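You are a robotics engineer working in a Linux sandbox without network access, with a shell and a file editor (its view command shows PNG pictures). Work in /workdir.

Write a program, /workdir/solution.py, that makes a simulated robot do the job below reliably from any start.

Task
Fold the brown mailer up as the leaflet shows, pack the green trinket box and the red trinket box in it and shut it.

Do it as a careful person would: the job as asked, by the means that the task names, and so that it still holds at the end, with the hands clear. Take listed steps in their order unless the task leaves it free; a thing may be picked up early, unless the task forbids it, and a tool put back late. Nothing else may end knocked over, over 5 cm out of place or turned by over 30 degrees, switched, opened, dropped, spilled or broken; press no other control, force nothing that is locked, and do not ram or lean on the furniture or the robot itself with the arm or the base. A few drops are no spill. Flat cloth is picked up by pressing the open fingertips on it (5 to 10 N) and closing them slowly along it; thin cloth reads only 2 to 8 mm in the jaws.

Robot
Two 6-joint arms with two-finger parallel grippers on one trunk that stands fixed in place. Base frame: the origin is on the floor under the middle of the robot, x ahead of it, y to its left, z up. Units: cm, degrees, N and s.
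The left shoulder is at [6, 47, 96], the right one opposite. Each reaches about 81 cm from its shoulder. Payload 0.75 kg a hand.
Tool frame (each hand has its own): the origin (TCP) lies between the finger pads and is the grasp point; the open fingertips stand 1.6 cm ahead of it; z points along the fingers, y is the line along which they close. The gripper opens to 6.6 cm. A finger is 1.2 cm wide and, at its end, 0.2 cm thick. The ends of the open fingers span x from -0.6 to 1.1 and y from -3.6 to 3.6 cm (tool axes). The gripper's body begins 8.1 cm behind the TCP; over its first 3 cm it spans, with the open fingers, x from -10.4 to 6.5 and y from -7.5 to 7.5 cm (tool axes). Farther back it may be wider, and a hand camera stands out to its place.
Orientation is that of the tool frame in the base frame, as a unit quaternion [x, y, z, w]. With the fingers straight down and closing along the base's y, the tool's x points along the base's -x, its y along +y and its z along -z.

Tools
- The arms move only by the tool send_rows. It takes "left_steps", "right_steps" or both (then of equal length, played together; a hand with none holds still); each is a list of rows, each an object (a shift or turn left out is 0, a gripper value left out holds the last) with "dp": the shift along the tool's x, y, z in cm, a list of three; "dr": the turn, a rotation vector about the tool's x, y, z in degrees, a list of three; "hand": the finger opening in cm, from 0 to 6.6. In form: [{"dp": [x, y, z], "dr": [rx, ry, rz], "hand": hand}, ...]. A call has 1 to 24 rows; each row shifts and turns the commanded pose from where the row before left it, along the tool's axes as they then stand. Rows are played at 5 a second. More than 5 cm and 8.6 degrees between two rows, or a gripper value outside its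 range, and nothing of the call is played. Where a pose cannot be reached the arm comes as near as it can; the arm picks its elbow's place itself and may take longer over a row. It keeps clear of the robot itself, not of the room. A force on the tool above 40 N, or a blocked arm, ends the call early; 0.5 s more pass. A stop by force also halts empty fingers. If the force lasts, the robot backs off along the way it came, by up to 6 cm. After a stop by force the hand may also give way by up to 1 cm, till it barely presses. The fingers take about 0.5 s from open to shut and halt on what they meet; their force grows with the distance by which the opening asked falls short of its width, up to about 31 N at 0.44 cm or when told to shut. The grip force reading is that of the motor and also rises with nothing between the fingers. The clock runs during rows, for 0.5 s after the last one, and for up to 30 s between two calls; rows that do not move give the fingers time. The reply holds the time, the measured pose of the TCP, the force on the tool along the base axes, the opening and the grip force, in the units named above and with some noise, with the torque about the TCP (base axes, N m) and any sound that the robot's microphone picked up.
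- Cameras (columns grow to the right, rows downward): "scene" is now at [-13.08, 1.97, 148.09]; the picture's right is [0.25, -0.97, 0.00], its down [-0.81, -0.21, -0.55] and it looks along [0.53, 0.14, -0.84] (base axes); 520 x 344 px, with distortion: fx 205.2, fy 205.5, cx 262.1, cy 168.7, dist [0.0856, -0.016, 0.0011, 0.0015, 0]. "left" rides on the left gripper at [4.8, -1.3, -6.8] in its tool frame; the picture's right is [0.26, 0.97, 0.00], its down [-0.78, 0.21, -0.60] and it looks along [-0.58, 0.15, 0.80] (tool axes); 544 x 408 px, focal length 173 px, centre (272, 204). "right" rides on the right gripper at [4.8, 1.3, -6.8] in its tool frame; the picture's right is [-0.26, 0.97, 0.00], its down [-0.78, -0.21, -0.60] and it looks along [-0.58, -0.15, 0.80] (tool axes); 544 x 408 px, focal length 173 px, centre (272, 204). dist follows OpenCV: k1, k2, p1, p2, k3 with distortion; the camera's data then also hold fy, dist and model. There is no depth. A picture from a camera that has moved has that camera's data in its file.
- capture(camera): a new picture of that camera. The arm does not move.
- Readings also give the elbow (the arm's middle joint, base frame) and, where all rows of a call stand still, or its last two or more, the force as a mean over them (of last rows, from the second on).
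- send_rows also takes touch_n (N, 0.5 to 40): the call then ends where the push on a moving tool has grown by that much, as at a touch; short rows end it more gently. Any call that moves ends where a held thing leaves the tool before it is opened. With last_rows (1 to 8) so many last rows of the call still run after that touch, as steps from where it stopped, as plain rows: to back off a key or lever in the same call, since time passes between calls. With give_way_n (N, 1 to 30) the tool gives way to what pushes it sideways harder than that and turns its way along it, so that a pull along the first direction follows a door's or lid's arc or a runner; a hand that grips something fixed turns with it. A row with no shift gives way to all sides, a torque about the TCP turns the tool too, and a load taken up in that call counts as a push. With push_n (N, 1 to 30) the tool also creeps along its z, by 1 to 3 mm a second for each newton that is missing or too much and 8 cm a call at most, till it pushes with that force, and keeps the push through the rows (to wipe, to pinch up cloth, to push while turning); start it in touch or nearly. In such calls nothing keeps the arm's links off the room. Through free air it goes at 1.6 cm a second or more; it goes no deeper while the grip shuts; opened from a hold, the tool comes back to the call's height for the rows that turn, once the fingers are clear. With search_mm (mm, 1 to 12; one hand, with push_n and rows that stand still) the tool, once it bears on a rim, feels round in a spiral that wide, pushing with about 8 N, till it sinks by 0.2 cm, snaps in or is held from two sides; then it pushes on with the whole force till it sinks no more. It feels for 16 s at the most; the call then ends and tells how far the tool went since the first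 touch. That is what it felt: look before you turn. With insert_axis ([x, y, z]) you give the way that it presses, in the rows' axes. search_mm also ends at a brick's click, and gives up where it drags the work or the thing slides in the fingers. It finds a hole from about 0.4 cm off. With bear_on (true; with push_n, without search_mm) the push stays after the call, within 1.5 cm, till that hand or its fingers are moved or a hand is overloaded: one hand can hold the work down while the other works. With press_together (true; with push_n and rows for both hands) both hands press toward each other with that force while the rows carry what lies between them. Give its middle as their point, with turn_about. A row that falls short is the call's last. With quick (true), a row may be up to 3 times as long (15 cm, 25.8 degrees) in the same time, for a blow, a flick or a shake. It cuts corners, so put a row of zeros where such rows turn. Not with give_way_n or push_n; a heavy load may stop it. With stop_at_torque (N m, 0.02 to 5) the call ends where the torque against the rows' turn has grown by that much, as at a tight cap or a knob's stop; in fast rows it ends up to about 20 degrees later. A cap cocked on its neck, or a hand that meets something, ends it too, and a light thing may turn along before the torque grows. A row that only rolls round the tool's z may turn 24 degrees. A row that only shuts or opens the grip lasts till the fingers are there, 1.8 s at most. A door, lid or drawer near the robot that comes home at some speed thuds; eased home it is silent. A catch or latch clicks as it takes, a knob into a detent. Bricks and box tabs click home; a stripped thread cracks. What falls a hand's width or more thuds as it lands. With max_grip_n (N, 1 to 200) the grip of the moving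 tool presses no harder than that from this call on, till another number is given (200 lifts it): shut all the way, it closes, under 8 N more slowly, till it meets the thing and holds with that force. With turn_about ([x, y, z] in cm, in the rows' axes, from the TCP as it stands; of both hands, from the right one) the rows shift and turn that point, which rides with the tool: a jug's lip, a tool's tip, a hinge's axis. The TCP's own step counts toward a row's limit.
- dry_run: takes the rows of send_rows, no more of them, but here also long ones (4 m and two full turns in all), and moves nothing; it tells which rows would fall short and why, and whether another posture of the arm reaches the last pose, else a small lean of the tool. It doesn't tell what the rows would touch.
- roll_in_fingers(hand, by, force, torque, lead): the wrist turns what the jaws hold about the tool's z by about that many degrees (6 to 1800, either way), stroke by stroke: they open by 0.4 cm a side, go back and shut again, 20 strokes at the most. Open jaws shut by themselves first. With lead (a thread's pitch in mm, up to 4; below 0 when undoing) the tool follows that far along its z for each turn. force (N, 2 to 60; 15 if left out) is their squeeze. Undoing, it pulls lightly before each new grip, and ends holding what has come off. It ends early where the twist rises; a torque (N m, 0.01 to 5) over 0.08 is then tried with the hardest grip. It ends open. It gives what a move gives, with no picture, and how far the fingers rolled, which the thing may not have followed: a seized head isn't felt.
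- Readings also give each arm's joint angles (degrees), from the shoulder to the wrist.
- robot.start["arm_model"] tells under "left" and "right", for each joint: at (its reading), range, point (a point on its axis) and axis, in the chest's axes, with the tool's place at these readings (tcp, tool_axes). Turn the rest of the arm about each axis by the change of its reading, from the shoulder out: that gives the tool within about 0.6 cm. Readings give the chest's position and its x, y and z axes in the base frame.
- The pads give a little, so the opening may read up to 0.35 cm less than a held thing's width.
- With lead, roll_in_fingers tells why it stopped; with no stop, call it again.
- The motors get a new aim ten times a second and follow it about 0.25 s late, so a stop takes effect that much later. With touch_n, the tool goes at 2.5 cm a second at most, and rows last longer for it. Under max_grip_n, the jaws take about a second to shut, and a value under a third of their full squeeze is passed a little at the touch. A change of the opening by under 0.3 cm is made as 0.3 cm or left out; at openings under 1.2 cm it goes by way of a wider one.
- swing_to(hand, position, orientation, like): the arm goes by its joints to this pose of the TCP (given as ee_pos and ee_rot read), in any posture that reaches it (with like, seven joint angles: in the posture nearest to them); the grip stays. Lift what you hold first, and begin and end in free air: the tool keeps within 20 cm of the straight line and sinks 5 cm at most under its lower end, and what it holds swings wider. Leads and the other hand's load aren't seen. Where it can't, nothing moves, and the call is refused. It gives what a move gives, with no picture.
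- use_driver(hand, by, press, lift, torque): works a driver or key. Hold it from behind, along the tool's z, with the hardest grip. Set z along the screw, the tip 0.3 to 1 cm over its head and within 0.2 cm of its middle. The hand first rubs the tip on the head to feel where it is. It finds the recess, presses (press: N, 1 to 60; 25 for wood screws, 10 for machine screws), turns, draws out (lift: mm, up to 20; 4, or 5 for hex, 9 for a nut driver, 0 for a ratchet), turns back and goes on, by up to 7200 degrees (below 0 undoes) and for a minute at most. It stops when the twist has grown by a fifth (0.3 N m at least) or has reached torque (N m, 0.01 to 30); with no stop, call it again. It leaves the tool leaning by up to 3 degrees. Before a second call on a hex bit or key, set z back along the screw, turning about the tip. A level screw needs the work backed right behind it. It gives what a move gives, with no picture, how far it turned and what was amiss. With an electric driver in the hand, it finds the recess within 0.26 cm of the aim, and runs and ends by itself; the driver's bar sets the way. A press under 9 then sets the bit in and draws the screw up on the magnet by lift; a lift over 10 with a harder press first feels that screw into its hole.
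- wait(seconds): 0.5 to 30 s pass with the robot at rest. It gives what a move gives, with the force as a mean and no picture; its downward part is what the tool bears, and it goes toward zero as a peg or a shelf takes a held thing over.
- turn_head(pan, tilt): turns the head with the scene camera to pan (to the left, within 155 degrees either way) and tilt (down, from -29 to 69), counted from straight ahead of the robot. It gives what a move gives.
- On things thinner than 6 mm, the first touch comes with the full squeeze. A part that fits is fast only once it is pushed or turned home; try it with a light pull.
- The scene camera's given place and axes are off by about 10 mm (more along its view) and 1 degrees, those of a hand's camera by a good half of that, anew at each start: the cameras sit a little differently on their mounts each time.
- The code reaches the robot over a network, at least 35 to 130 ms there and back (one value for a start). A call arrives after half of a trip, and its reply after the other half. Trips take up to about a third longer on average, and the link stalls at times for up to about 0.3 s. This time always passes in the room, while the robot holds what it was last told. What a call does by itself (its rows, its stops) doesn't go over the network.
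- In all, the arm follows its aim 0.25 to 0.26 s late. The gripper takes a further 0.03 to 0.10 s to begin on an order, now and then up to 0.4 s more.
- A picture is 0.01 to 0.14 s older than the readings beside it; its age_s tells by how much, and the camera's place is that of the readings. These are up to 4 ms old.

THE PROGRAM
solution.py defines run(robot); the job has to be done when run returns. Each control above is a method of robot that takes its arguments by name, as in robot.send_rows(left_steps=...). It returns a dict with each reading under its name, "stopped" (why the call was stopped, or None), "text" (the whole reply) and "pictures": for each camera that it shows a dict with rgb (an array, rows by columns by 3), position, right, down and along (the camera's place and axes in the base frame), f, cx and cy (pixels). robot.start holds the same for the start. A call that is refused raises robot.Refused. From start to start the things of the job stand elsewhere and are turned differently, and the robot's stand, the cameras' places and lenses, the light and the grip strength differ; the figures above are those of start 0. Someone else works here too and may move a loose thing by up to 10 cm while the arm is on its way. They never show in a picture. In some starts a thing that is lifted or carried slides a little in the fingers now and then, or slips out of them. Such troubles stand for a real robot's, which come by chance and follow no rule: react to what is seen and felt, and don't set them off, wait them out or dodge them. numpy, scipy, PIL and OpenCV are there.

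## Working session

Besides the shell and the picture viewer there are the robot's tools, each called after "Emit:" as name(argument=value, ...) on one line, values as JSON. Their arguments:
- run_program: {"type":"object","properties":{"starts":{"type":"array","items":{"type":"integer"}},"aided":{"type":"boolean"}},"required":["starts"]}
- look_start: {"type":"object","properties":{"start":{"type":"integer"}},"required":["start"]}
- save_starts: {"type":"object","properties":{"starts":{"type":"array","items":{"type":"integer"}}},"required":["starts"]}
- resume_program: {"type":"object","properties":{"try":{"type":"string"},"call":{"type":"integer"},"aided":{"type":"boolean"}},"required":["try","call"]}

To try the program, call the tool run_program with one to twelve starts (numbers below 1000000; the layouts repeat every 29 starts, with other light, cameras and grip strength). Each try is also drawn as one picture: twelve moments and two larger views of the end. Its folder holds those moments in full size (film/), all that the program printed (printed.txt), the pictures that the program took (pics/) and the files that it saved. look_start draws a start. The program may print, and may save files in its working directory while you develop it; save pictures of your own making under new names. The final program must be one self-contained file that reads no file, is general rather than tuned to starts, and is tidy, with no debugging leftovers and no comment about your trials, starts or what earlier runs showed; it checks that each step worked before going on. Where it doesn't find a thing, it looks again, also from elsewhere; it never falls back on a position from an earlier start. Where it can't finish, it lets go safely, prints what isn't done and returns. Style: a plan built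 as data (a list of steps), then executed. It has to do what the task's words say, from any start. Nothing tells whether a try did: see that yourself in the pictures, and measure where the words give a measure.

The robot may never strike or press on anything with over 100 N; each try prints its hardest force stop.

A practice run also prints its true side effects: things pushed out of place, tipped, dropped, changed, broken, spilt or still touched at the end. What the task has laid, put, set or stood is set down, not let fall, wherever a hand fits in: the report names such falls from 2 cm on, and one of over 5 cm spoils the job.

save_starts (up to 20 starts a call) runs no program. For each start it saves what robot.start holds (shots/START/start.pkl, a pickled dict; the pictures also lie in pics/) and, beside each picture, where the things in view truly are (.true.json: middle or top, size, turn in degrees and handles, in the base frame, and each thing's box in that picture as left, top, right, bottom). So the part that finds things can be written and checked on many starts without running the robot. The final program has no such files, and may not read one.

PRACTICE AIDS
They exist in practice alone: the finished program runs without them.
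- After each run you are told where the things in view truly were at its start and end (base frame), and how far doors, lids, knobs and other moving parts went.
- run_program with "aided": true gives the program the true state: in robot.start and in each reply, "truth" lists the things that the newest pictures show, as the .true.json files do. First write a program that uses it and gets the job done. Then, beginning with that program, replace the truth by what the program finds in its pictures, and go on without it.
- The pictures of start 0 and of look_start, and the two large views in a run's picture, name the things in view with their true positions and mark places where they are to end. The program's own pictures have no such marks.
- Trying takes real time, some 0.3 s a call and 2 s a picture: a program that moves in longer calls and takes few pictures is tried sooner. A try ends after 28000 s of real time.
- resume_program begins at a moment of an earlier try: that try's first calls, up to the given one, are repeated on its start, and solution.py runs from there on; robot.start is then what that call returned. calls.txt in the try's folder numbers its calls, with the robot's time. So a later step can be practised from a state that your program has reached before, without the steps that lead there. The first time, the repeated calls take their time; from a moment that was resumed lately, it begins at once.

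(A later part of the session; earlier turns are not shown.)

```bash
cd /workdir && cat dev/base.py dev/kin.py dev/model.py
```

```text
import functools
import math
import numpy as np
import cv2
from scipy.spatial.distance import cdist
from scipy.spatial.transform import Rotation as Rot

def unit(v):
    v = np.asarray(v, float); return v / np.linalg.norm(v)
def frame(z, y=None, x=None):
    z = unit(z)
    if y is not None:
        y = unit(np.asarray(y, float) - z * np.dot(y, z)); x = np.cross(y, z)
    else:
        x = unit(np.asarray(x, float) - z * np.dot(x, z)); y = np.cross(z, x)
    return np.column_stack([x, y, z])
def rv(R): return np.degrees(cv2.Rodrigues(np.ascontiguousarray(R))[0].ravel()) if 0 < np.trace(R) < 2.999 else Rot.from_matrix(R).as_rotvec(degrees=True)
def rot(v): return cv2.Rodrigues(np.radians(np.asarray(v, float)))[0]
def Rz(a): return rot([0, 0, a])
def ortho(M):
    u, _, vt = np.linalg.svd(M); return u @ vt
def sind(a): return math.sin(math.radians(a))
def cosd(a): return math.cos(math.radians(a))
UP = np.array([0, 0, 1.0])
CAM_R = {'left': ortho(np.array([[0.26, 0.97, 0], [-0.78, 0.21, -0.6], [-0.58, 0.15, 0.8]]).T),
         'right': ortho(np.array([[-0.26, 0.97, 0], [-0.78, -0.21, -0.6], [-0.58, -0.15, 0.8]]).T)}
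CAM_P = {'left': np.array([4.8, -1.3, -6.8]), 'right': np.array([4.8, 1.3, -6.8])}
SH = {'left': np.array([6, 47, 96.]), 'right': np.array([6, -47, 96.])}

SIGN = {'left': -1.0, 'right': 1.0}
R_TOOL = np.array([[0, 0, 1.], [0, 1, 0], [-1, 0, 0]])
UPPER, BEND, FORE, HAND = 30.594, 11.31, 30.0, 19.97
def _r(ax, a):
    c, s = math.cos(math.radians(a)), math.sin(math.radians(a))
    if ax == 0: return np.array([[1, 0, 0], [0, c, -s], [0, s, c]])
    if ax == 1: return np.array([[c, 0, s], [0, 1, 0], [-s, 0, c]])
    return np.array([[c, -s, 0], [s, c, 0], [0, 0, 1]])
def chain(h, q):
    s = SIGN[h]; A = _r(2, s * q[0]); B = A @ _r(1, q[1] + BEND); C = A @ _r(1, q[1] + q[2] - 90)
    D = C @ _r(0, s * q[3]); E = D @ _r(1, q[4]); F = E @ _r(0, s * q[5])
    el = SH[h] + UPPER * B[:, 2]; wr = el + FORE * C[:, 0]; p = wr + HAND * E[:, 0]
    axes = np.array([s * A[:, 2], A[:, 1], A[:, 1], s * C[:, 0], D[:, 1], s * E[:, 0]])
    return p, F @ R_TOOL, axes, np.array([SH[h], SH[h], el, wr, wr, wr])
def ik(h, p, R):
    s = SIGN[h]; w = np.asarray(p) - HAND * R[:, 2] - SH[h]; r = math.hypot(w[0], w[1]); d = math.hypot(r, w[2])
    c = (d * d - UPPER ** 2 - FORE ** 2) / (2 * UPPER * FORE)
    if abs(c) > 1: return None
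    e = math.acos(c); a = math.atan2(r, w[2]) - math.atan2(FORE * math.sin(e), UPPER + FORE * math.cos(e))
    head = math.degrees(math.atan2(w[1], w[0])); q1 = math.degrees(a) - BEND; q2 = math.degrees(e) + BEND
    W = (_r(2, head) @ _r(1, q1 + q2 - 90)).T @ R @ R_TOOL.T
    return np.array([s * head, q1, q2, s * math.degrees(math.atan2(W[1, 0], -W[2, 0])), math.degrees(math.acos(max(-1, min(1, W[0, 0])))), s * math.degrees(math.atan2(W[0, 1], W[0, 2]))])
def joints(rep, h):
    j = rep[h + '_joint angles']; return np.array(j[:2] + j[3:], float)

TABLE_Z, THICK = 74.0, 0.28
def _arc(cx, cy, r, a0, a1, n):
    return [(cx + r * math.cos(a), cy + r * math.sin(a)) for a in np.radians(np.linspace(a0, a1, n))]
def _sym(half):
    return half + [(-x, y) for x, y in half[::-1]]
def _panels():
    P = {'floor': (None, None, None, _sym([(8.33, -5.65), (8.33, 5.65)])),
         'F': ('floor', (0, -5.65), (-1, 0), _sym(_arc(0, -10.97, 1.0, 80, 0, 4) + [(8.05, -10.97), (8.05, -5.65)])),
         'B': ('floor', (0, 5.65), (1, 0), _sym([(8.05, 5.65), (8.05, 10.94)])),
         'L': ('B', (0, 10.94), (1, 0), _sym([(7.22, 10.94), (7.22, 21.91)])),
         'T': ('L', (0, 21.91), (1, 0), _sym([(6.72, 21.91)] + _arc(4.85, 24.83, 1.87, 0, 90, 5)))}
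    ear = [(8.0, 5.98), (12.9, 5.98), (13.35, 6.4), (13.35, 9.2), (10.8, 10.6), (8.0, 10.75)]
    tab = [(19.57, 1.9), (19.9, 2.05), (19.9, 3.8), (19.57, 3.95), (19.57, 5.08), (14.3, 5.35)]
    for side, s in (('l', -1), ('r', 1)):
        for name, parent, x, poly in (
                ('fe', 'F', 8.0, [(x, -y) for x, y in ear[::-1]]), ('be', 'B', 8.0, ear),
                ('o', 'floor', 8.33, [(8.33, -5.65), (9.0, -5.8), (13.63, -5.8), (13.63, 5.8), (9.0, 5.8), (8.33, 5.65)]),
                ('t', side + 'o', 13.63, [(13.63, -5.35), (14.3, -5.35), (14.3, 5.35), (13.63, 5.35)]),
                ('i', side + 't', 14.3, [(x, -y) for x, y in tab[::-1]] + tab),
                ('w', 'L', 7.2, [(7.2, 11.2), (8.3, 11.65), (9.5, 12.6), (10.5, 14.0), (11.6, 15.9), (11.6, 19.85), (7.2, 21.3)])):
            P[side + name] = (parent, (s * x, 0), (0, -s), [(s * u, v) for u, v in poly][::s])
    return P
PANELS = _panels()
NAMES = list(PANELS)
IDX = {n: i for i, n in enumerate(NAMES)}
SLOTS = [[(sx * x, sy * y) for x, y in ((7.47, 1.8), (7.47, 4.2), (7.95, 4.2), (7.95, 1.8))][::sx * sy] for sx in (1, -1) for sy in (1, -1)]
LINEAGE = np.zeros((len(NAMES), len(NAMES)), bool)
for _n in NAMES[1:]:
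    LINEAGE[IDX[_n]] = LINEAGE[IDX[PANELS[_n][0]]]; LINEAGE[IDX[_n], IDX[_n]] = True
def _rim(step=0.45):
    pts, out, owner = [], [], []
    for k, poly in [(IDX[n], PANELS[n][3]) for n in NAMES] + [(0, s) for s in SLOTS]:
        for a, b in zip(np.array(poly), np.roll(poly, -1, 0)):
            L = np.linalg.norm(b - a); n = int(L / step)
            for i in range(n if L > 0.5 else 0):
                pts.append(a + (b - a) * (i + 0.5) / n); out.append([(b - a)[1] / L, -(b - a)[0] / L]); owner.append(k)
    pts, out, n = np.array(pts), np.array(out), len(pts)
    face = np.repeat([1.0, -1.0], n)
    return np.c_[np.tile(pts, (2, 1)), face * THICK / 2], np.c_[np.tile(out, (2, 1)), 0 * face], face, np.tile(owner, 2)
RIM, RIM_OUT, RIM_FACE, RIM_OWNER = _rim()
LABELS = np.full((840, 840), -1, np.int16)
for _k, _poly in [(IDX[n], PANELS[n][3]) for n in NAMES] + [(-1, s) for s in SLOTS]:
    cv2.fillPoly(LABELS, [np.round((np.array(_poly) + [21, 13]) * 20 * 16).astype(np.int32)], _k, shift=4)

class Mailer:
    """Place of the floor panel and the angle of each crease (0 is flat)."""
    def __init__(s, pos, R, ang=None):
        s.pos = np.array(pos, float); s.R = np.array(R, float); s.ang = np.zeros(len(NAMES)) if ang is None else np.array(ang, float)
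    def copy(s, **ang):
        m = Mailer(s.pos, s.R, s.ang)
        for n, a in ang.items(): m[n] = a
        return m
    def __getitem__(s, n): return s.ang[IDX[n]]
    def __setitem__(s, n, a): s.ang[IDX[n]] = a
    @property
    def yaw(s): return math.degrees(math.atan2(s.R[1, 0], s.R[0, 0]))
    def frames(s):
        n = len(NAMES); R = np.zeros((n, 3, 3)); t = np.zeros((n, 3)); ax = np.zeros((n, 3)); pv = np.zeros((n, 3))
        R[0], t[0] = s.R, s.pos
        for k in range(1, n):
            parent, p, a, _ = PANELS[NAMES[k]]; j = IDX[parent]; p = np.array([*p, 0.0]); a = np.array([*a, 0.0])
            R[k] = R[j] @ (_r(0, a[0] * s.ang[k]) if a[0] else _r(1, a[1] * s.ang[k]))
            pv[k] = R[j] @ p + t[j]; t[k] = pv[k] - R[k] @ p; ax[k] = R[j] @ a
        return R, t, ax, pv
    def at(s, name, x, y, z=0.0):
        R, t, _, _ = s.frames(); return R[IDX[name]] @ [x, y, z] + t[IDX[name]]
    def __str__(s):
        return ' '.join('%s=%.0f' % (n, s[n]) for n in NAMES[1:] if abs(s[n]) > 1.5) + ' | %s %.1f' % (s.pos, s.yaw)

def cast(frames, eye, rays):
    """Depth and number of the first panel that each ray meets."""
    R, t = frames[:2]; o = np.einsum('kji,kj->ki', R, eye - t); d = np.einsum('kji,nj->kni', R, rays)
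    z = -o[:, None, 2] / np.where(abs(d[..., 2]) < 1e-9, 1e-9, d[..., 2])
    u = np.clip((o[:, None, :2] + d[..., :2] * z[..., None] + [21, 13]) * 20 + 0.5, 0, 839).astype(int)
    z = np.where((LABELS[u[..., 1], u[..., 0]] == np.arange(len(R))[:, None]) & (z > 0), z, np.inf)
    return z.min(0), z.argmin(0)
```

```bash
cd /workdir && cat dev/arm.py dev/plan.py
```

```text
TIP = np.array([0.38, 0, 1.51])
STIFF = np.radians([75, 275, 235, 52, 190, 25])
class Trouble(Exception):
    pass
def jacobian(h, q, point=None):
    p, R, ax, pt = chain(h, q); p = p + R @ TIP if point is None else point
    return np.vstack([np.cross(ax, p - pt).T * math.pi / 180, ax.T])

def wrench(force=None, at=(0, 0, 0), moment=0.0):
    """Force and moment about the point between the fingertips, for a force that acts that far from it."""
    force = np.zeros(3) if force is None else np.asarray(force, float)
    return force if len(force) == 6 else np.r_[force, np.cross(at, force) + moment]

class Arm:
    """One arm. Its poses are true poses of the point between the fingertips."""
    def __init__(s, h):
        s.h = h; s.shift = np.array([-0.04, 0.025, 0.0]) * 0; s.zero = np.zeros(6); s.base = np.zeros(3); s.tip = TIP.copy(); s.cam_p = CAM_P[h]; s.cam_R = CAM_R[h]
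        s.band = np.array([0.28, 0.7, 0.26, 0.2, 0.18, 0.28]); s.planted = False; s.sag = np.zeros(6); s.side = np.zeros(6); s.load = np.zeros(3)
    def read(s, rep):
        s.raw = np.array(rep[s.h + '_ee_pos'], float), Rot.from_quat(rep[s.h + '_ee_rot']).as_matrix()
        j = joints(rep, s.h); p, R = chain(s.h, j)[:2]; J = jacobian(s.h, j, p)[:3]
        s.q = j + J.T @ np.linalg.solve(J @ J.T + 0.05 * np.eye(3), s.raw[0] - p - s.shift); s.raw = s.raw[0], chain(s.h, s.q)[1]
        s.opening = rep[s.h + '_opening']; s.force = np.array(rep[s.h + '_ft_force'], float); s.moment = 100 * np.array(rep[s.h + '_moment'], float)
    def pose(s, q=None):
        p, R = chain(s.h, (s.q if q is None else q) + s.zero)[:2]; return p + R @ s.tip + s.base, R
    def solve(s, p, R):
        q = ik(s.h, np.asarray(p) - R @ s.tip - s.base, R); return None if q is None else q - s.zero
    def camera(s, q=None):
        p, R = s.pose(q); return p + R @ (s.cam_p - TIP), R @ s.cam_R
    def give(s, q, load):
        return jacobian(s.h, q).T @ (load * np.repeat([180 / math.pi, 1], 3)) / 100 / STIFF
    def aims(s, path, loads):
        """Joint commands that make up for sag and friction and press with the given loads."""
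        out, side, last = [], s.side.copy(), s.q
        for q, load in zip(path, loads):
            side = np.clip(side + (q - last) / 0.08, -1, 1) * (not s.planted); last, s.load = q, wrench(load)
            out.append(q + s.give(q, s.load) + s.sag + s.band * side)
        s.side, s.goal = side, last
        return out

class Rig:
    """The robot, seen as two calibrated arms."""
    def __init__(s, robot):
        s.robot = robot; s.left, s.right = s.arms = Arm('left'), Arm('right'); s.take(robot.start)
        for a in s.arms: s.sync(a)
    def other(s, a): return s.arms[a is s.left]
    def take(s, rep, tag=''):
        if 'left_ee_pos' in rep:
            s.last = rep
            for a in s.arms: a.read(rep)
        record(s, rep, tag)
        return rep
    def sync(s, a):
        a.cmd, a.goal, a.side, a.load = a.raw, a.q.copy(), np.zeros(6), np.zeros(3)
    def swing(s, a, q):
        p, R = chain(a.h, q)[:2]
        s.take(s.robot.swing_to(hand=a.h, position=p.tolist(), orientation=Rot.from_matrix(R).as_quat().tolist(), like=[q[0], q[1], 0, *q[2:]]))
        s.sync(a); a.cmd, a.goal = (p, R), np.array(q, float)
    def play(s, plans, **options):
        """plans: {arm: [(joints, opening or None, load)]}, one entry for each row."""
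        n = max(len(p) for p in plans.values())
        plans = {a: p + [(p[-1][0], None, p[-1][2])] * (n - len(p)) for a, p in plans.items()}
        aims = {a: [chain(a.h, q)[:2] for q in a.aims([r[0] for r in p], [r[2] for r in p])] for a, p in plans.items()}
        script = []
        for i in range(n):
            gaps = {a: (aims[a][i][0] - a.cmd[0], rv(aims[a][i][1] @ a.cmd[1].T)) for a in plans}
            parts = math.ceil(max(max(np.linalg.norm(d) / 4.9, np.linalg.norm(w) / 8.4, 0.1) for d, w in gaps.values()))
            for _ in range(parts):
                script.append({})
                for a, (d, w) in gaps.items():
                    pos, R = a.cmd; a.cmd = pos + d / parts, rot(w / parts) @ R
                    script[-1][a] = row = {'dp': (R.T @ d / parts).tolist(), 'dr': (R.T @ w / parts).tolist()}
                    if plans[a][i][1] is not None: row['hand'] = float(np.clip(plans[a][i][1], 0, 6.6))
            for a in plans: a.cmd = aims[a][i]
        for i in range(0, len(script), 24):
            steps = {a.h + '_steps': [row[a] for row in script[i:i + 24]] for a in plans}
            rep = s.take(s.robot.send_rows(**steps, **options))
            short = [a for a in plans if any(k.startswith(a.h + ' hand out of reach') for k in rep)]
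            if rep['stopped'] or short:
                log('STOP', rep['stopped'], [v for k, v in rep.items() if 'out of reach' in k])
                for a in s.arms if rep['stopped'] else short: s.sync(a)
                return False
        return True
    def rows(s, a, marks, speed=3.5, turn=6.0, straight=True):
        """Rows through the marks (position, axes[, opening[, load]]), straight or by the joints."""
        out, q0, load0 = [], a.goal, wrench(a.load)
        for mark in marks:
            p, R, opening, load = (*mark, None, None)[:4]; load = wrench(load)
            q1 = a.solve(p, R); p0, R0 = a.pose(q0); w = rv(R @ R0.T)
            if q1 is None: raise Trouble('a pose is out of reach')
            if straight:
                n = max(1, math.ceil(max(np.linalg.norm(p - p0) / speed, np.linalg.norm(w) / turn, np.linalg.norm((load - load0)[:3]) / 4) - 1e-6))
                path = [a.solve(p0 + (p - p0) * t, rot(w * t) @ R0) for t in np.arange(1, n + 1) / n]
                if any(q is None for q in path): raise Trouble('a path is out of reach')
            else:
                path = s.blend(a, q0, q1, speed, turn); n = len(path)
            out += [(q, opening if i == 0 else None, load0 + (load - load0) * (i + 1) / n) for i, q in enumerate(path)]
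            q0, load0 = q1, load
        return out
    def blend(s, a, q0, q1, speed=3.5, turn=6.0):
        poses = [a.pose(q0 + (q1 - q0) * t) for t in np.linspace(0, 1, 9)]
        n = max(1, math.ceil(8 * max(max(np.linalg.norm(u[0] - v[0]) / speed, np.linalg.norm(rv(u[1].T @ v[1])) / turn) for u, v in zip(poses, poses[1:]))))
        return [q0 + (q1 - q0) * (i + 1) / n for i in range(n)]
    def move(s, a, marks, speed=3.5, turn=6.0, straight=True, **options):
        a.planted = False
        return s.play({a: s.rows(a, marks, speed, turn, straight)}, **options)
    def settle(s, a, tol=0.1, tries=4):
        """In free air: bring the tool to its goal, and learn how the arm sags here."""
        for _ in range(tries):
            miss = a.goal - a.q; off = jacobian(a.h, a.q) @ miss
            if np.linalg.norm(off[:3]) < tol and np.linalg.norm(off[3:]) < 1.0: return
            a.sag = a.sag + 0.7 * miss; s.play({a: [(a.goal, None, np.zeros(3))]})
    def press(s, a, load, opening=None, **options):
        """Bear with this load on what the fingers touch now."""
        a.goal, a.planted = a.q.copy(), True
        return s.play({a: s.rows(a, [(*a.pose(), opening, load)])}, **options)
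    def grip(s, a, opening, **options):
        return s.play({a: [(a.goal, opening, a.load), (a.goal, None, a.load)]}, **options)
    def picture(s, name, tag=''):
        return s.take(s.robot.capture(camera=name), tag)['pictures'][name]
    def view(s, a, pic=None, sure=(0.12, 0.25), tag=''):
        v = View(pic or s.picture(a.h, tag), *a.camera()); v.info = np.diag(1 / np.repeat(sure, 3) ** 2); v.arm = a; v.q = a.q.copy()
        v.hidden = finger_mask(a, v, a.opening); v.classify()
        return v

def finger_pixels(h, mount, X, view):
    x = (X - CAM_P[h] - mount[:3]) @ (rot(mount[3:]) @ CAM_R[h]); return view.c + view.f * x[..., :2] / x[..., 2:]
def finger_edges(h, mount, opening, view):
    U, N = [], []
    for side in (1, -1):
        P = (FINGER + [0, opening / 2, 0]) * [1, side, 1]
        for i, t in ((0, np.linspace(0.06, 0.94, 14)), (2, np.linspace(0.25, 0.75, 5)), (3, np.linspace(0.06, 0.94, 18))):
            u = finger_pixels(h, mount, P[i] + (P[i + 1] - P[i]) * t[:, None], view); d = unit(u[-1] - u[0])
            U.append(u); N.append(np.tile(np.array([-d[1], d[0]]) * side, (len(t), 1)))
    return np.vstack(U), np.vstack(N)
def finger_mask(a, view, opening):
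    mask = np.zeros(view.rgb.shape[:2], np.uint8)
    body = np.vstack([FINGER, [[1.5, 0.3, -1.5], [2.3, 0.5, -3.2], [2.3, 2.2, -3.2], [-1.9, 2.2, -4.4], [-1.9, 0.6, -4.4], [2.4, 0.6, -5.8], [2.4, 2.2, -5.8]]])
    for side in (1, -1):
        x = ((body + [0, opening / 2, 0]) * [1, side, 1] - a.cam_p) @ a.cam_R; u = view.c + view.f * x[:, :2] / np.maximum(x[:, 2:], 0.4)
        for part in (u[:6], u[[0, 4, 5, 6, 7, 8, 9, 10, 11]]): cv2.fillConvexPoly(mask, cv2.convexHull(np.round(part).astype(np.int32)), 1)
    return cv2.dilate(mask, np.ones((3, 3), np.uint8))
def find_mount(a, shots):
    """Where the camera sits on the hand, from the fingers' outline. shots: [(opening, view)]."""
    view = shots[0][1]; groups = {}
    for opening, v in shots: groups.setdefault(round(opening), []).append((opening, v.rgb))
    images = [(np.mean([o for o, _ in g]), np.max([im for _, im in g], 0).astype(np.float32).mean(-1)) for g in groups.values()]
    mount, rng = np.zeros(6), np.random.default_rng(0); sd = np.array([0.55, 0.55, 0.6, 0.45, 0.45, 0.45])
    for width, spread, count in ((5, 1.0, 700), (3, 0.3, 250), (1.5, 0.1, 200)):
        soft = [(o, cv2.GaussianBlur(np.log(g + 10), (0, 0), width * 0.7)) for o, g in images]
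        def score(x):
            edges = [(g, *finger_edges(a.h, x, o, view)) for o, g in soft]
            return sum(np.clip(sample(g, U + N * width) - sample(g, U - N * width), -1, 1).sum() for g, U, N in edges)
        best = score(mount)
        for i in range(count):
            x = rng.normal(size=6) * sd * spread if spread == 1 and i < 400 else mount + rng.normal(size=6) * sd * spread * 0.3
            if score(x) > best: best, mount = score(x), x
    for reach in (7, 5, 3, 3):
        found, t = [], np.arange(-reach, reach + 0.01, 0.25)
        for o, g in images:
            U, N = finger_edges(a.h, mount, o, view); line = sample(cv2.GaussianBlur(g, (0, 0), 0.6), U[:, None] + N[:, None] * t[:, None])
            d = line[:, 4:] - line[:, :-4]; top = d.max(1, keepdims=True)
            w = np.maximum(d - 0.6 * top, 0) * (abs(np.arange(d.shape[1]) - d.argmax(1)[:, None]) < 6)
            found.append((o, U + N * ((w * t[2:-2]).sum(1) / (w.sum(1) + 1e-9))[:, None], N, ramp(top[:, 0], 5, 20)))
        miss = lambda x: np.concatenate([((finger_edges(a.h, x, o, view)[0] - T) * N).sum(1) * w for o, T, N, w in found] + [0.3 * x / sd])
        for _ in range(3):
            r = miss(mount); J = np.array([(miss(mount + 1e-3 * e) - r) * 1e3 for e in np.eye(6)]).T
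            w = 1 / (1 + (r * 5 / reach) ** 2); w[-6:] = 1; mount = mount - np.linalg.solve(J.T @ (J * w[:, None]), J.T @ (w * r))
    a.cam_p, a.cam_R = CAM_P[a.h] + mount[:3], rot(mount[3:]) @ CAM_R[a.h]
    log('mount', a.h, mount, np.median(abs(r)))
    return np.median(abs(r)) < 0.6

def calibrate(rig, m, views):
    """Joint offsets of both arms and the flat blank's place, from views of it."""
    n = 12; sd = np.r_[5.0, 5, 10, np.tile([2.0, 1.2, 1.5, 3.5, 3, 2.5] + [0.1] * 3 + [0.06] * 3, 2)]; x = np.zeros(3 + 2 * n); m0 = m.copy()
    def apply(x):
        for a, y in zip(rig.arms, x[3:].reshape(2, n)): a.zero, a.base, a.tip = y[:6], y[6:9], TIP + y[9:]
        return Mailer(m0.pos + [x[0], x[1], 0], Rz(x[2]) @ m0.R)
    for reaches, sure in (((36, 26, 18, 12, 8, 5, 3), (1.5, 4.0)), ((14, 9, 6, 4, 3), (0.7, 1.5)), ((5, 3, 3), (0.7, 1.5))):
        seen = []
        for v in views:
            v.eye0, v.axes0 = v.eye, v.axes = v.arm.camera(v.q); v.info = np.diag(1 / np.repeat(sure, 3) ** 2)
            C = fit(m, [v], {}, reaches, (1e-3, 1e-3), (1e-3, 1e-3), False)[1][-6:, -6:]
            if v.support > 30: seen.append((v, (v.eye - m.pos) @ m.R, m.R.T @ v.axes, np.linalg.cholesky(np.linalg.inv(4 * C + np.diag(np.repeat([0.05, 0.1], 3) ** 2))).T))
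        def miss(x):
            mm = apply(x); out = []
            for v, eye, axes, W in seen:
                e, A = v.arm.camera(v.q); out.append(W @ np.r_[e - mm.pos - mm.R @ eye, rv(A @ (mm.R @ axes).T)])
            return np.array(out).reshape(-1, 6)
        for it in range(8):
            r = miss(x); J = np.array([(miss(x + 1e-2 * e) - r).ravel() * 100 for e in np.eye(len(x))]).T
            size = np.linalg.norm(r, axis=1); w = np.repeat(1 / (1 + (size / max(3.0, 1.5 * np.median(size))) ** 2) ** 2, 6)
            x = x - np.linalg.solve(J.T @ (J * w[:, None]) + np.diag(1 / sd ** 2), J.T @ (w * r.ravel()) + x / sd ** 2)
        m = apply(x); log('cal', size.round(1), [int(v.support) for v in views])
    log('cal', m, x[3:15], x[15:])
    return m, [sum(v.arm is a and e < 5 for (v, *_), e in zip(seen, size)) for a in rig.arms]

LIMITS = np.array([[-170, 170], [-100, 68], [10, 170], [-168, 168], [12, 122], [-168, 168]])
def _skin():
    g = np.mgrid[-20:20:0.9, -11:27:0.9].reshape(2, -1).T; k = LABELS[((g[:, 1] + 13) * 20).astype(int), ((g[:, 0] + 21) * 20).astype(int)]
    half = len(RIM) // 2
    return np.vstack([np.c_[g, 0 * k][k >= 0], RIM[:half] * [1, 1, 0]]), np.r_[k[k >= 0], RIM_OWNER[:half]]
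SKIN, SKIN_OWNER = _skin()
def skin(m):
    R, t = m.frames()[:2]; return np.einsum('nij,nj->ni', R[SKIN_OWNER], SKIN) + t[SKIN_OWNER]
BODY = np.array([[-0.5, 0, -10.35, 1.8, 7.5, 1.1], [-5.3, 0, -13.1, 5.9, 2.3, 2.2], [3.4, 0, -9.9, 2.6, 2.4, 1.0], [-1, 0, -20, 3.4, 3.8, 5.0]])
BODY_POINTS = np.vstack([b[:3] + b[3:] * np.stack(np.meshgrid(*[np.linspace(-1, 1, int(h / 1.6) + 2) for h in b[3:]]), -1).reshape(-1, 3) for b in BODY])
@functools.lru_cache(None)
def finger_points(opening, step=0.25):
    s = np.r_[np.arange(-0.1, 3, step), np.arange(3, 7.6, 2 * step)]
    return np.vstack([np.c_[x, b * (opening / 2 + y), -s] for x in (np.minimum(0.5 + 0.26 * s, 2.2), -np.minimum(0.5 + 0.4 * s, 3.0)) for b in (1, -1) for y in (0.095 * s, np.minimum(0.22 + 0.43 * s, 2.5))])
def hand_gaps(X, opening):
    """Distances of points (in the tool's axes, from between the fingertips) to the fingers and to the hand's body."""
    u, s, big = abs(X[:, 1]) - opening / 2, -X[:, 2], np.maximum; t = np.minimum(s, 6.3); x = abs(X[:, 0] + 0.07 * t) - 0.5 - 0.33 * t
    finger = big(big(big(0.095 * s - u, (u - 0.22 - 0.43 * s) * 0.92), big(u - 2.5, x * 0.95)), big(-0.1 - s, s - 9.3))
    return finger, functools.reduce(np.minimum, [box_gap(X - b[:3], b[3:]) for b in BODY])
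def box_gap(X, half):
    d = abs(X) - half; return np.maximum(np.maximum(d[:, 0], d[:, 1]), d[:, 2])
def bulk(a, q, opening):
    """Points of the fingers, the hand's body and the forearm's middle line."""
    p, R, _, pt = chain(a.h, q + a.zero); p = p + R @ a.tip + a.base
    return p + finger_points(round(opening, 1), 0.5) @ R.T, p + BODY_POINTS @ R.T, pt[2] + (pt[3] - pt[2]) * np.linspace(0, 1, 13)[:, None], p, R
def sweep(a, poses):
    """The room that an arm takes up in several postures (joints, opening), thinned out."""
    parts = [bulk(a, q, o) for q, o in poses]; thin = lambda X, size: X[np.unique(np.round(X / size), axis=0, return_index=True)[1]]
    return thin(np.vstack([x for b in parts for x in b[:2]]), 1.2), thin(np.vstack([b[2] for b in parts]), 2.0)

class World:
    """What the arms have to keep clear of: the mailer, and other things as boxes (centre, axes, half size)."""
    def __init__(s, m):
        s.m = m; s.things = {'platform': (np.array([0, 0, 74.0]), np.eye(3), np.array([18.8, 70, 9.3]))}
    def gaps(s, a, q, opening, cloud, touch, other):
        fingers, body, arm, p, R = bulk(a, q, opening)
        def near(X):
            X = (X - p) @ R; ok = box_gap(X - [-2, 0, -12], np.array([12.5, 11.5, 15])) < 0; return ok, hand_gaps(X[ok], opening)
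        yield min(body[:, 2].min() - TABLE_Z - 1.2, 9 if 'table' in touch else fingers[:, 2].min() - TABLE_Z - 0.2)
        if other:
            f, b = near(other[0])[1]; yield min(b.min(initial=9) - 1.7, f.min(initial=9) - 1.0)
            yield min(np.min(hand_gaps((other[1] - p) @ R, opening)) - 6.0, cdist(np.vstack(other), arm[4::2]).min() - 6.0)
        ok, (f, b) = near(cloud[0]); allowed = np.array([n in touch for n in NAMES])
        yield min(b.min(initial=9) - 0.7, f[~allowed[cloud[1][ok]]].min(initial=9) - 0.4)
        for name, (c, A, half) in s.things.items():
            yield min(box_gap((body - c) @ A, half).min() - 1.0, box_gap((arm - c) @ A, half).min() - 5.0,
                      9 if name in touch else box_gap((fingers - c) @ A, half).min() - 0.6)
    def room(s, a, q, opening, cloud, touch=(), other=None, least=-np.inf):
        """By how much the arm is clearer than it has to be. touch: what the fingers may meet."""
        room = 9.0
        for gap in s.gaps(a, q, opening, cloud, touch, other):
            room = min(room, gap)
            if room < least: break
        return room

class Mark:
    """A pose on a stroke, with the mailer's shape there and what the fingers may touch."""
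    def __init__(s, p, R, opening, m, touch=(), load=None):
        s.p, s.R, s.opening, s.m, s.touch, s.load = p, R, opening, m, touch, np.zeros(3) if load is None else load
    def __iter__(s): return iter((s.p, s.R, s.opening, s.load))
def cloud_of(m):
    if isinstance(m, tuple): return m
    key = (m.pos.tobytes(), m.R.tobytes(), m.ang.tobytes())
    if getattr(m, 'key', None) != key: m.key, m.cloud = key, (skin(m), SKIN_OWNER)
    return m.cloud
def joined(shapes):
    X, k = map(np.concatenate, zip(*map(cloud_of, shapes))); ix = np.unique(np.c_[np.round(X / 0.6), k], axis=0, return_index=True)[1]
    return X[ix], k[ix]
def strain(q):
    """How awkward a posture is: stretched, near a joint's stop or near the wrist's dead point."""
    return (max(0, 45 - q[2]) / 20) ** 2 + (max(0, 30 - q[4]) / 14) ** 2 + (max(0, q[1] - 58) / 9) ** 2 + (max(0, abs(q[5]) - 130) / 50) ** 2 + (max(0, q[2] - 140) / 15) ** 2
def postures(a, marks):
    out = []
    for k in marks:
        q = a.solve(k.p, k.R)
        if q is None or (q < LIMITS[:, 0]).any() or (q > LIMITS[:, 1]).any() or (out and abs(q - out[-1]).max() > 100): return None
        out.append(q)
    return out
def tightness(gap): return 2.5 * max(0, 1 - gap) ** 2
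def best_strokes(world, options, other=None, count=1, least=-0.25, limit=np.inf):
    """The cheapest clear strokes. options: (cost, arm, function that gives the marks or None[, the strain already counted])."""
    found = []
    for cost, a, make, *known in sorted(options, key=lambda o: o[0]):
        bar = found[count - 1][0] if len(found) >= count else limit
        if cost >= bar: break
        marks = make(); qs = marks and postures(a, marks)
        if not qs: continue
        cost += max(map(strain, qs)) - (known[0] if known else 0); gap = 1.0
        for k, q in list(zip(marks, qs))[::-1]:
            if gap < least or cost + tightness(gap) >= bar: break
            gap = min(gap, world.room(a, q, k.opening, cloud_of(k.m), k.touch, other, least))
        if gap >= least and cost + tightness(gap) < bar: found = sorted(found + [(cost + tightness(gap), a, marks, gap)], key=lambda o: o[0])
    return found
@functools.lru_cache(None)
def attitudes(leans=(0, 12, 24, 36, 48), turn=30):
    return [(lean, rot(lean * np.array([cosd(az), sind(az), 0])) @ np.diag([-1.0, 1, -1]) @ Rz(spin))
            for lean in leans for az in range(0, 360 if lean else 1, 30) for spin in range(0, 360, turn)]
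def reach_cost(a, p, R):
    q = a.solve(p, R); return np.inf if q is None or (q < LIMITS[:, 0] - 6).any() or (q > LIMITS[:, 1] + 6).any() else strain(q)

def raised(a, q, height, radius=99.0):
    """The posture with the fingertips at least that high, and the wrist no farther out than radius."""
    p, R = a.pose(q); p = p + max(0, TABLE_Z + height - p[2]) * UP; w = p - R[:, 2] * (HAND + 1.5) - SH[a.h]
    r = math.hypot(*w[:2]); p[:2] -= w[:2] / r * max(0, r - min(radius, math.sqrt(max(58.5 ** 2 - w[2] ** 2, 100))))
    up = a.solve(p, R)
    return q if up is None or abs(up - q).max() > 110 or (up < LIMITS[:, 0] - 4).any() or (up > LIMITS[:, 1] + 3).any() else up
def route(world, a, q1, opening, other):
    """Postures that lead from the arm's goal to q1 through free air."""
    cloud = cloud_of(world.m); q0 = a.goal; wide = max(opening, a.opening); best = (-np.inf, None)
    room = lambda q: min(world.room(a, q, o, cloud, (), other) for o in {round(opening, 1), round(a.opening, 1)})
    ends = [(a.pose(q)[0], room(q)) for q in (q0, q1)]
    for h0, h1, radius in [(0, 0, 99)] + [(h, k, r) for r in (99, 40, 28) for h, k in ((10, 10), (17, 17), (26, 0), (0, 26), (26, 26), (32, 32))]:
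        via = [q0, raised(a, q0, h0), raised(a, q0, h0, radius), raised(a, q1, h1, radius), raised(a, q1, h1), q1]; worst = np.inf
        for u, v in zip(via, via[1:]):
            n = int(abs((v - u) * [1, 1, 0.9, 0.4, 0.45, 0.25]).max() / 1.6)
            for t in np.arange(1, n + 1) / max(n, 1):
                q = u + (v - u) * t; p = a.pose(q)[0]
                need = min([1.5] + [g - 0.3 + 0.2 * np.linalg.norm(p - e) for e, g in ends]); worst = min(worst, room(q) - need)
                if worst < best[0]: break
        if worst > best[0]: best = worst, [v for u, v in zip(via, via[1:]) if abs(v - u).max() > 0.01]
        if worst >= 0: break
    if best[0] < -1.4: raise Trouble('no free way for the %s arm' % a.h)
    return best[1]
def travel(rig, world, a, q1, opening):
    b = rig.other(a); rows, q0 = [], a.goal; a.planted = False
    for q in route(world, a, q1, opening, sweep(b, [(b.q, b.opening)])):
        rows += [(v, None, np.zeros(3)) for v in rig.blend(a, q0, q)]; q0 = q
    rows += [(q1, None, np.zeros(3))]; rows[len(rows) // 2] = (rows[len(rows) // 2][0], opening, np.zeros(3))
    if not rig.play({a: rows}): raise Trouble('the %s arm was stopped on its way' % a.h)
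```

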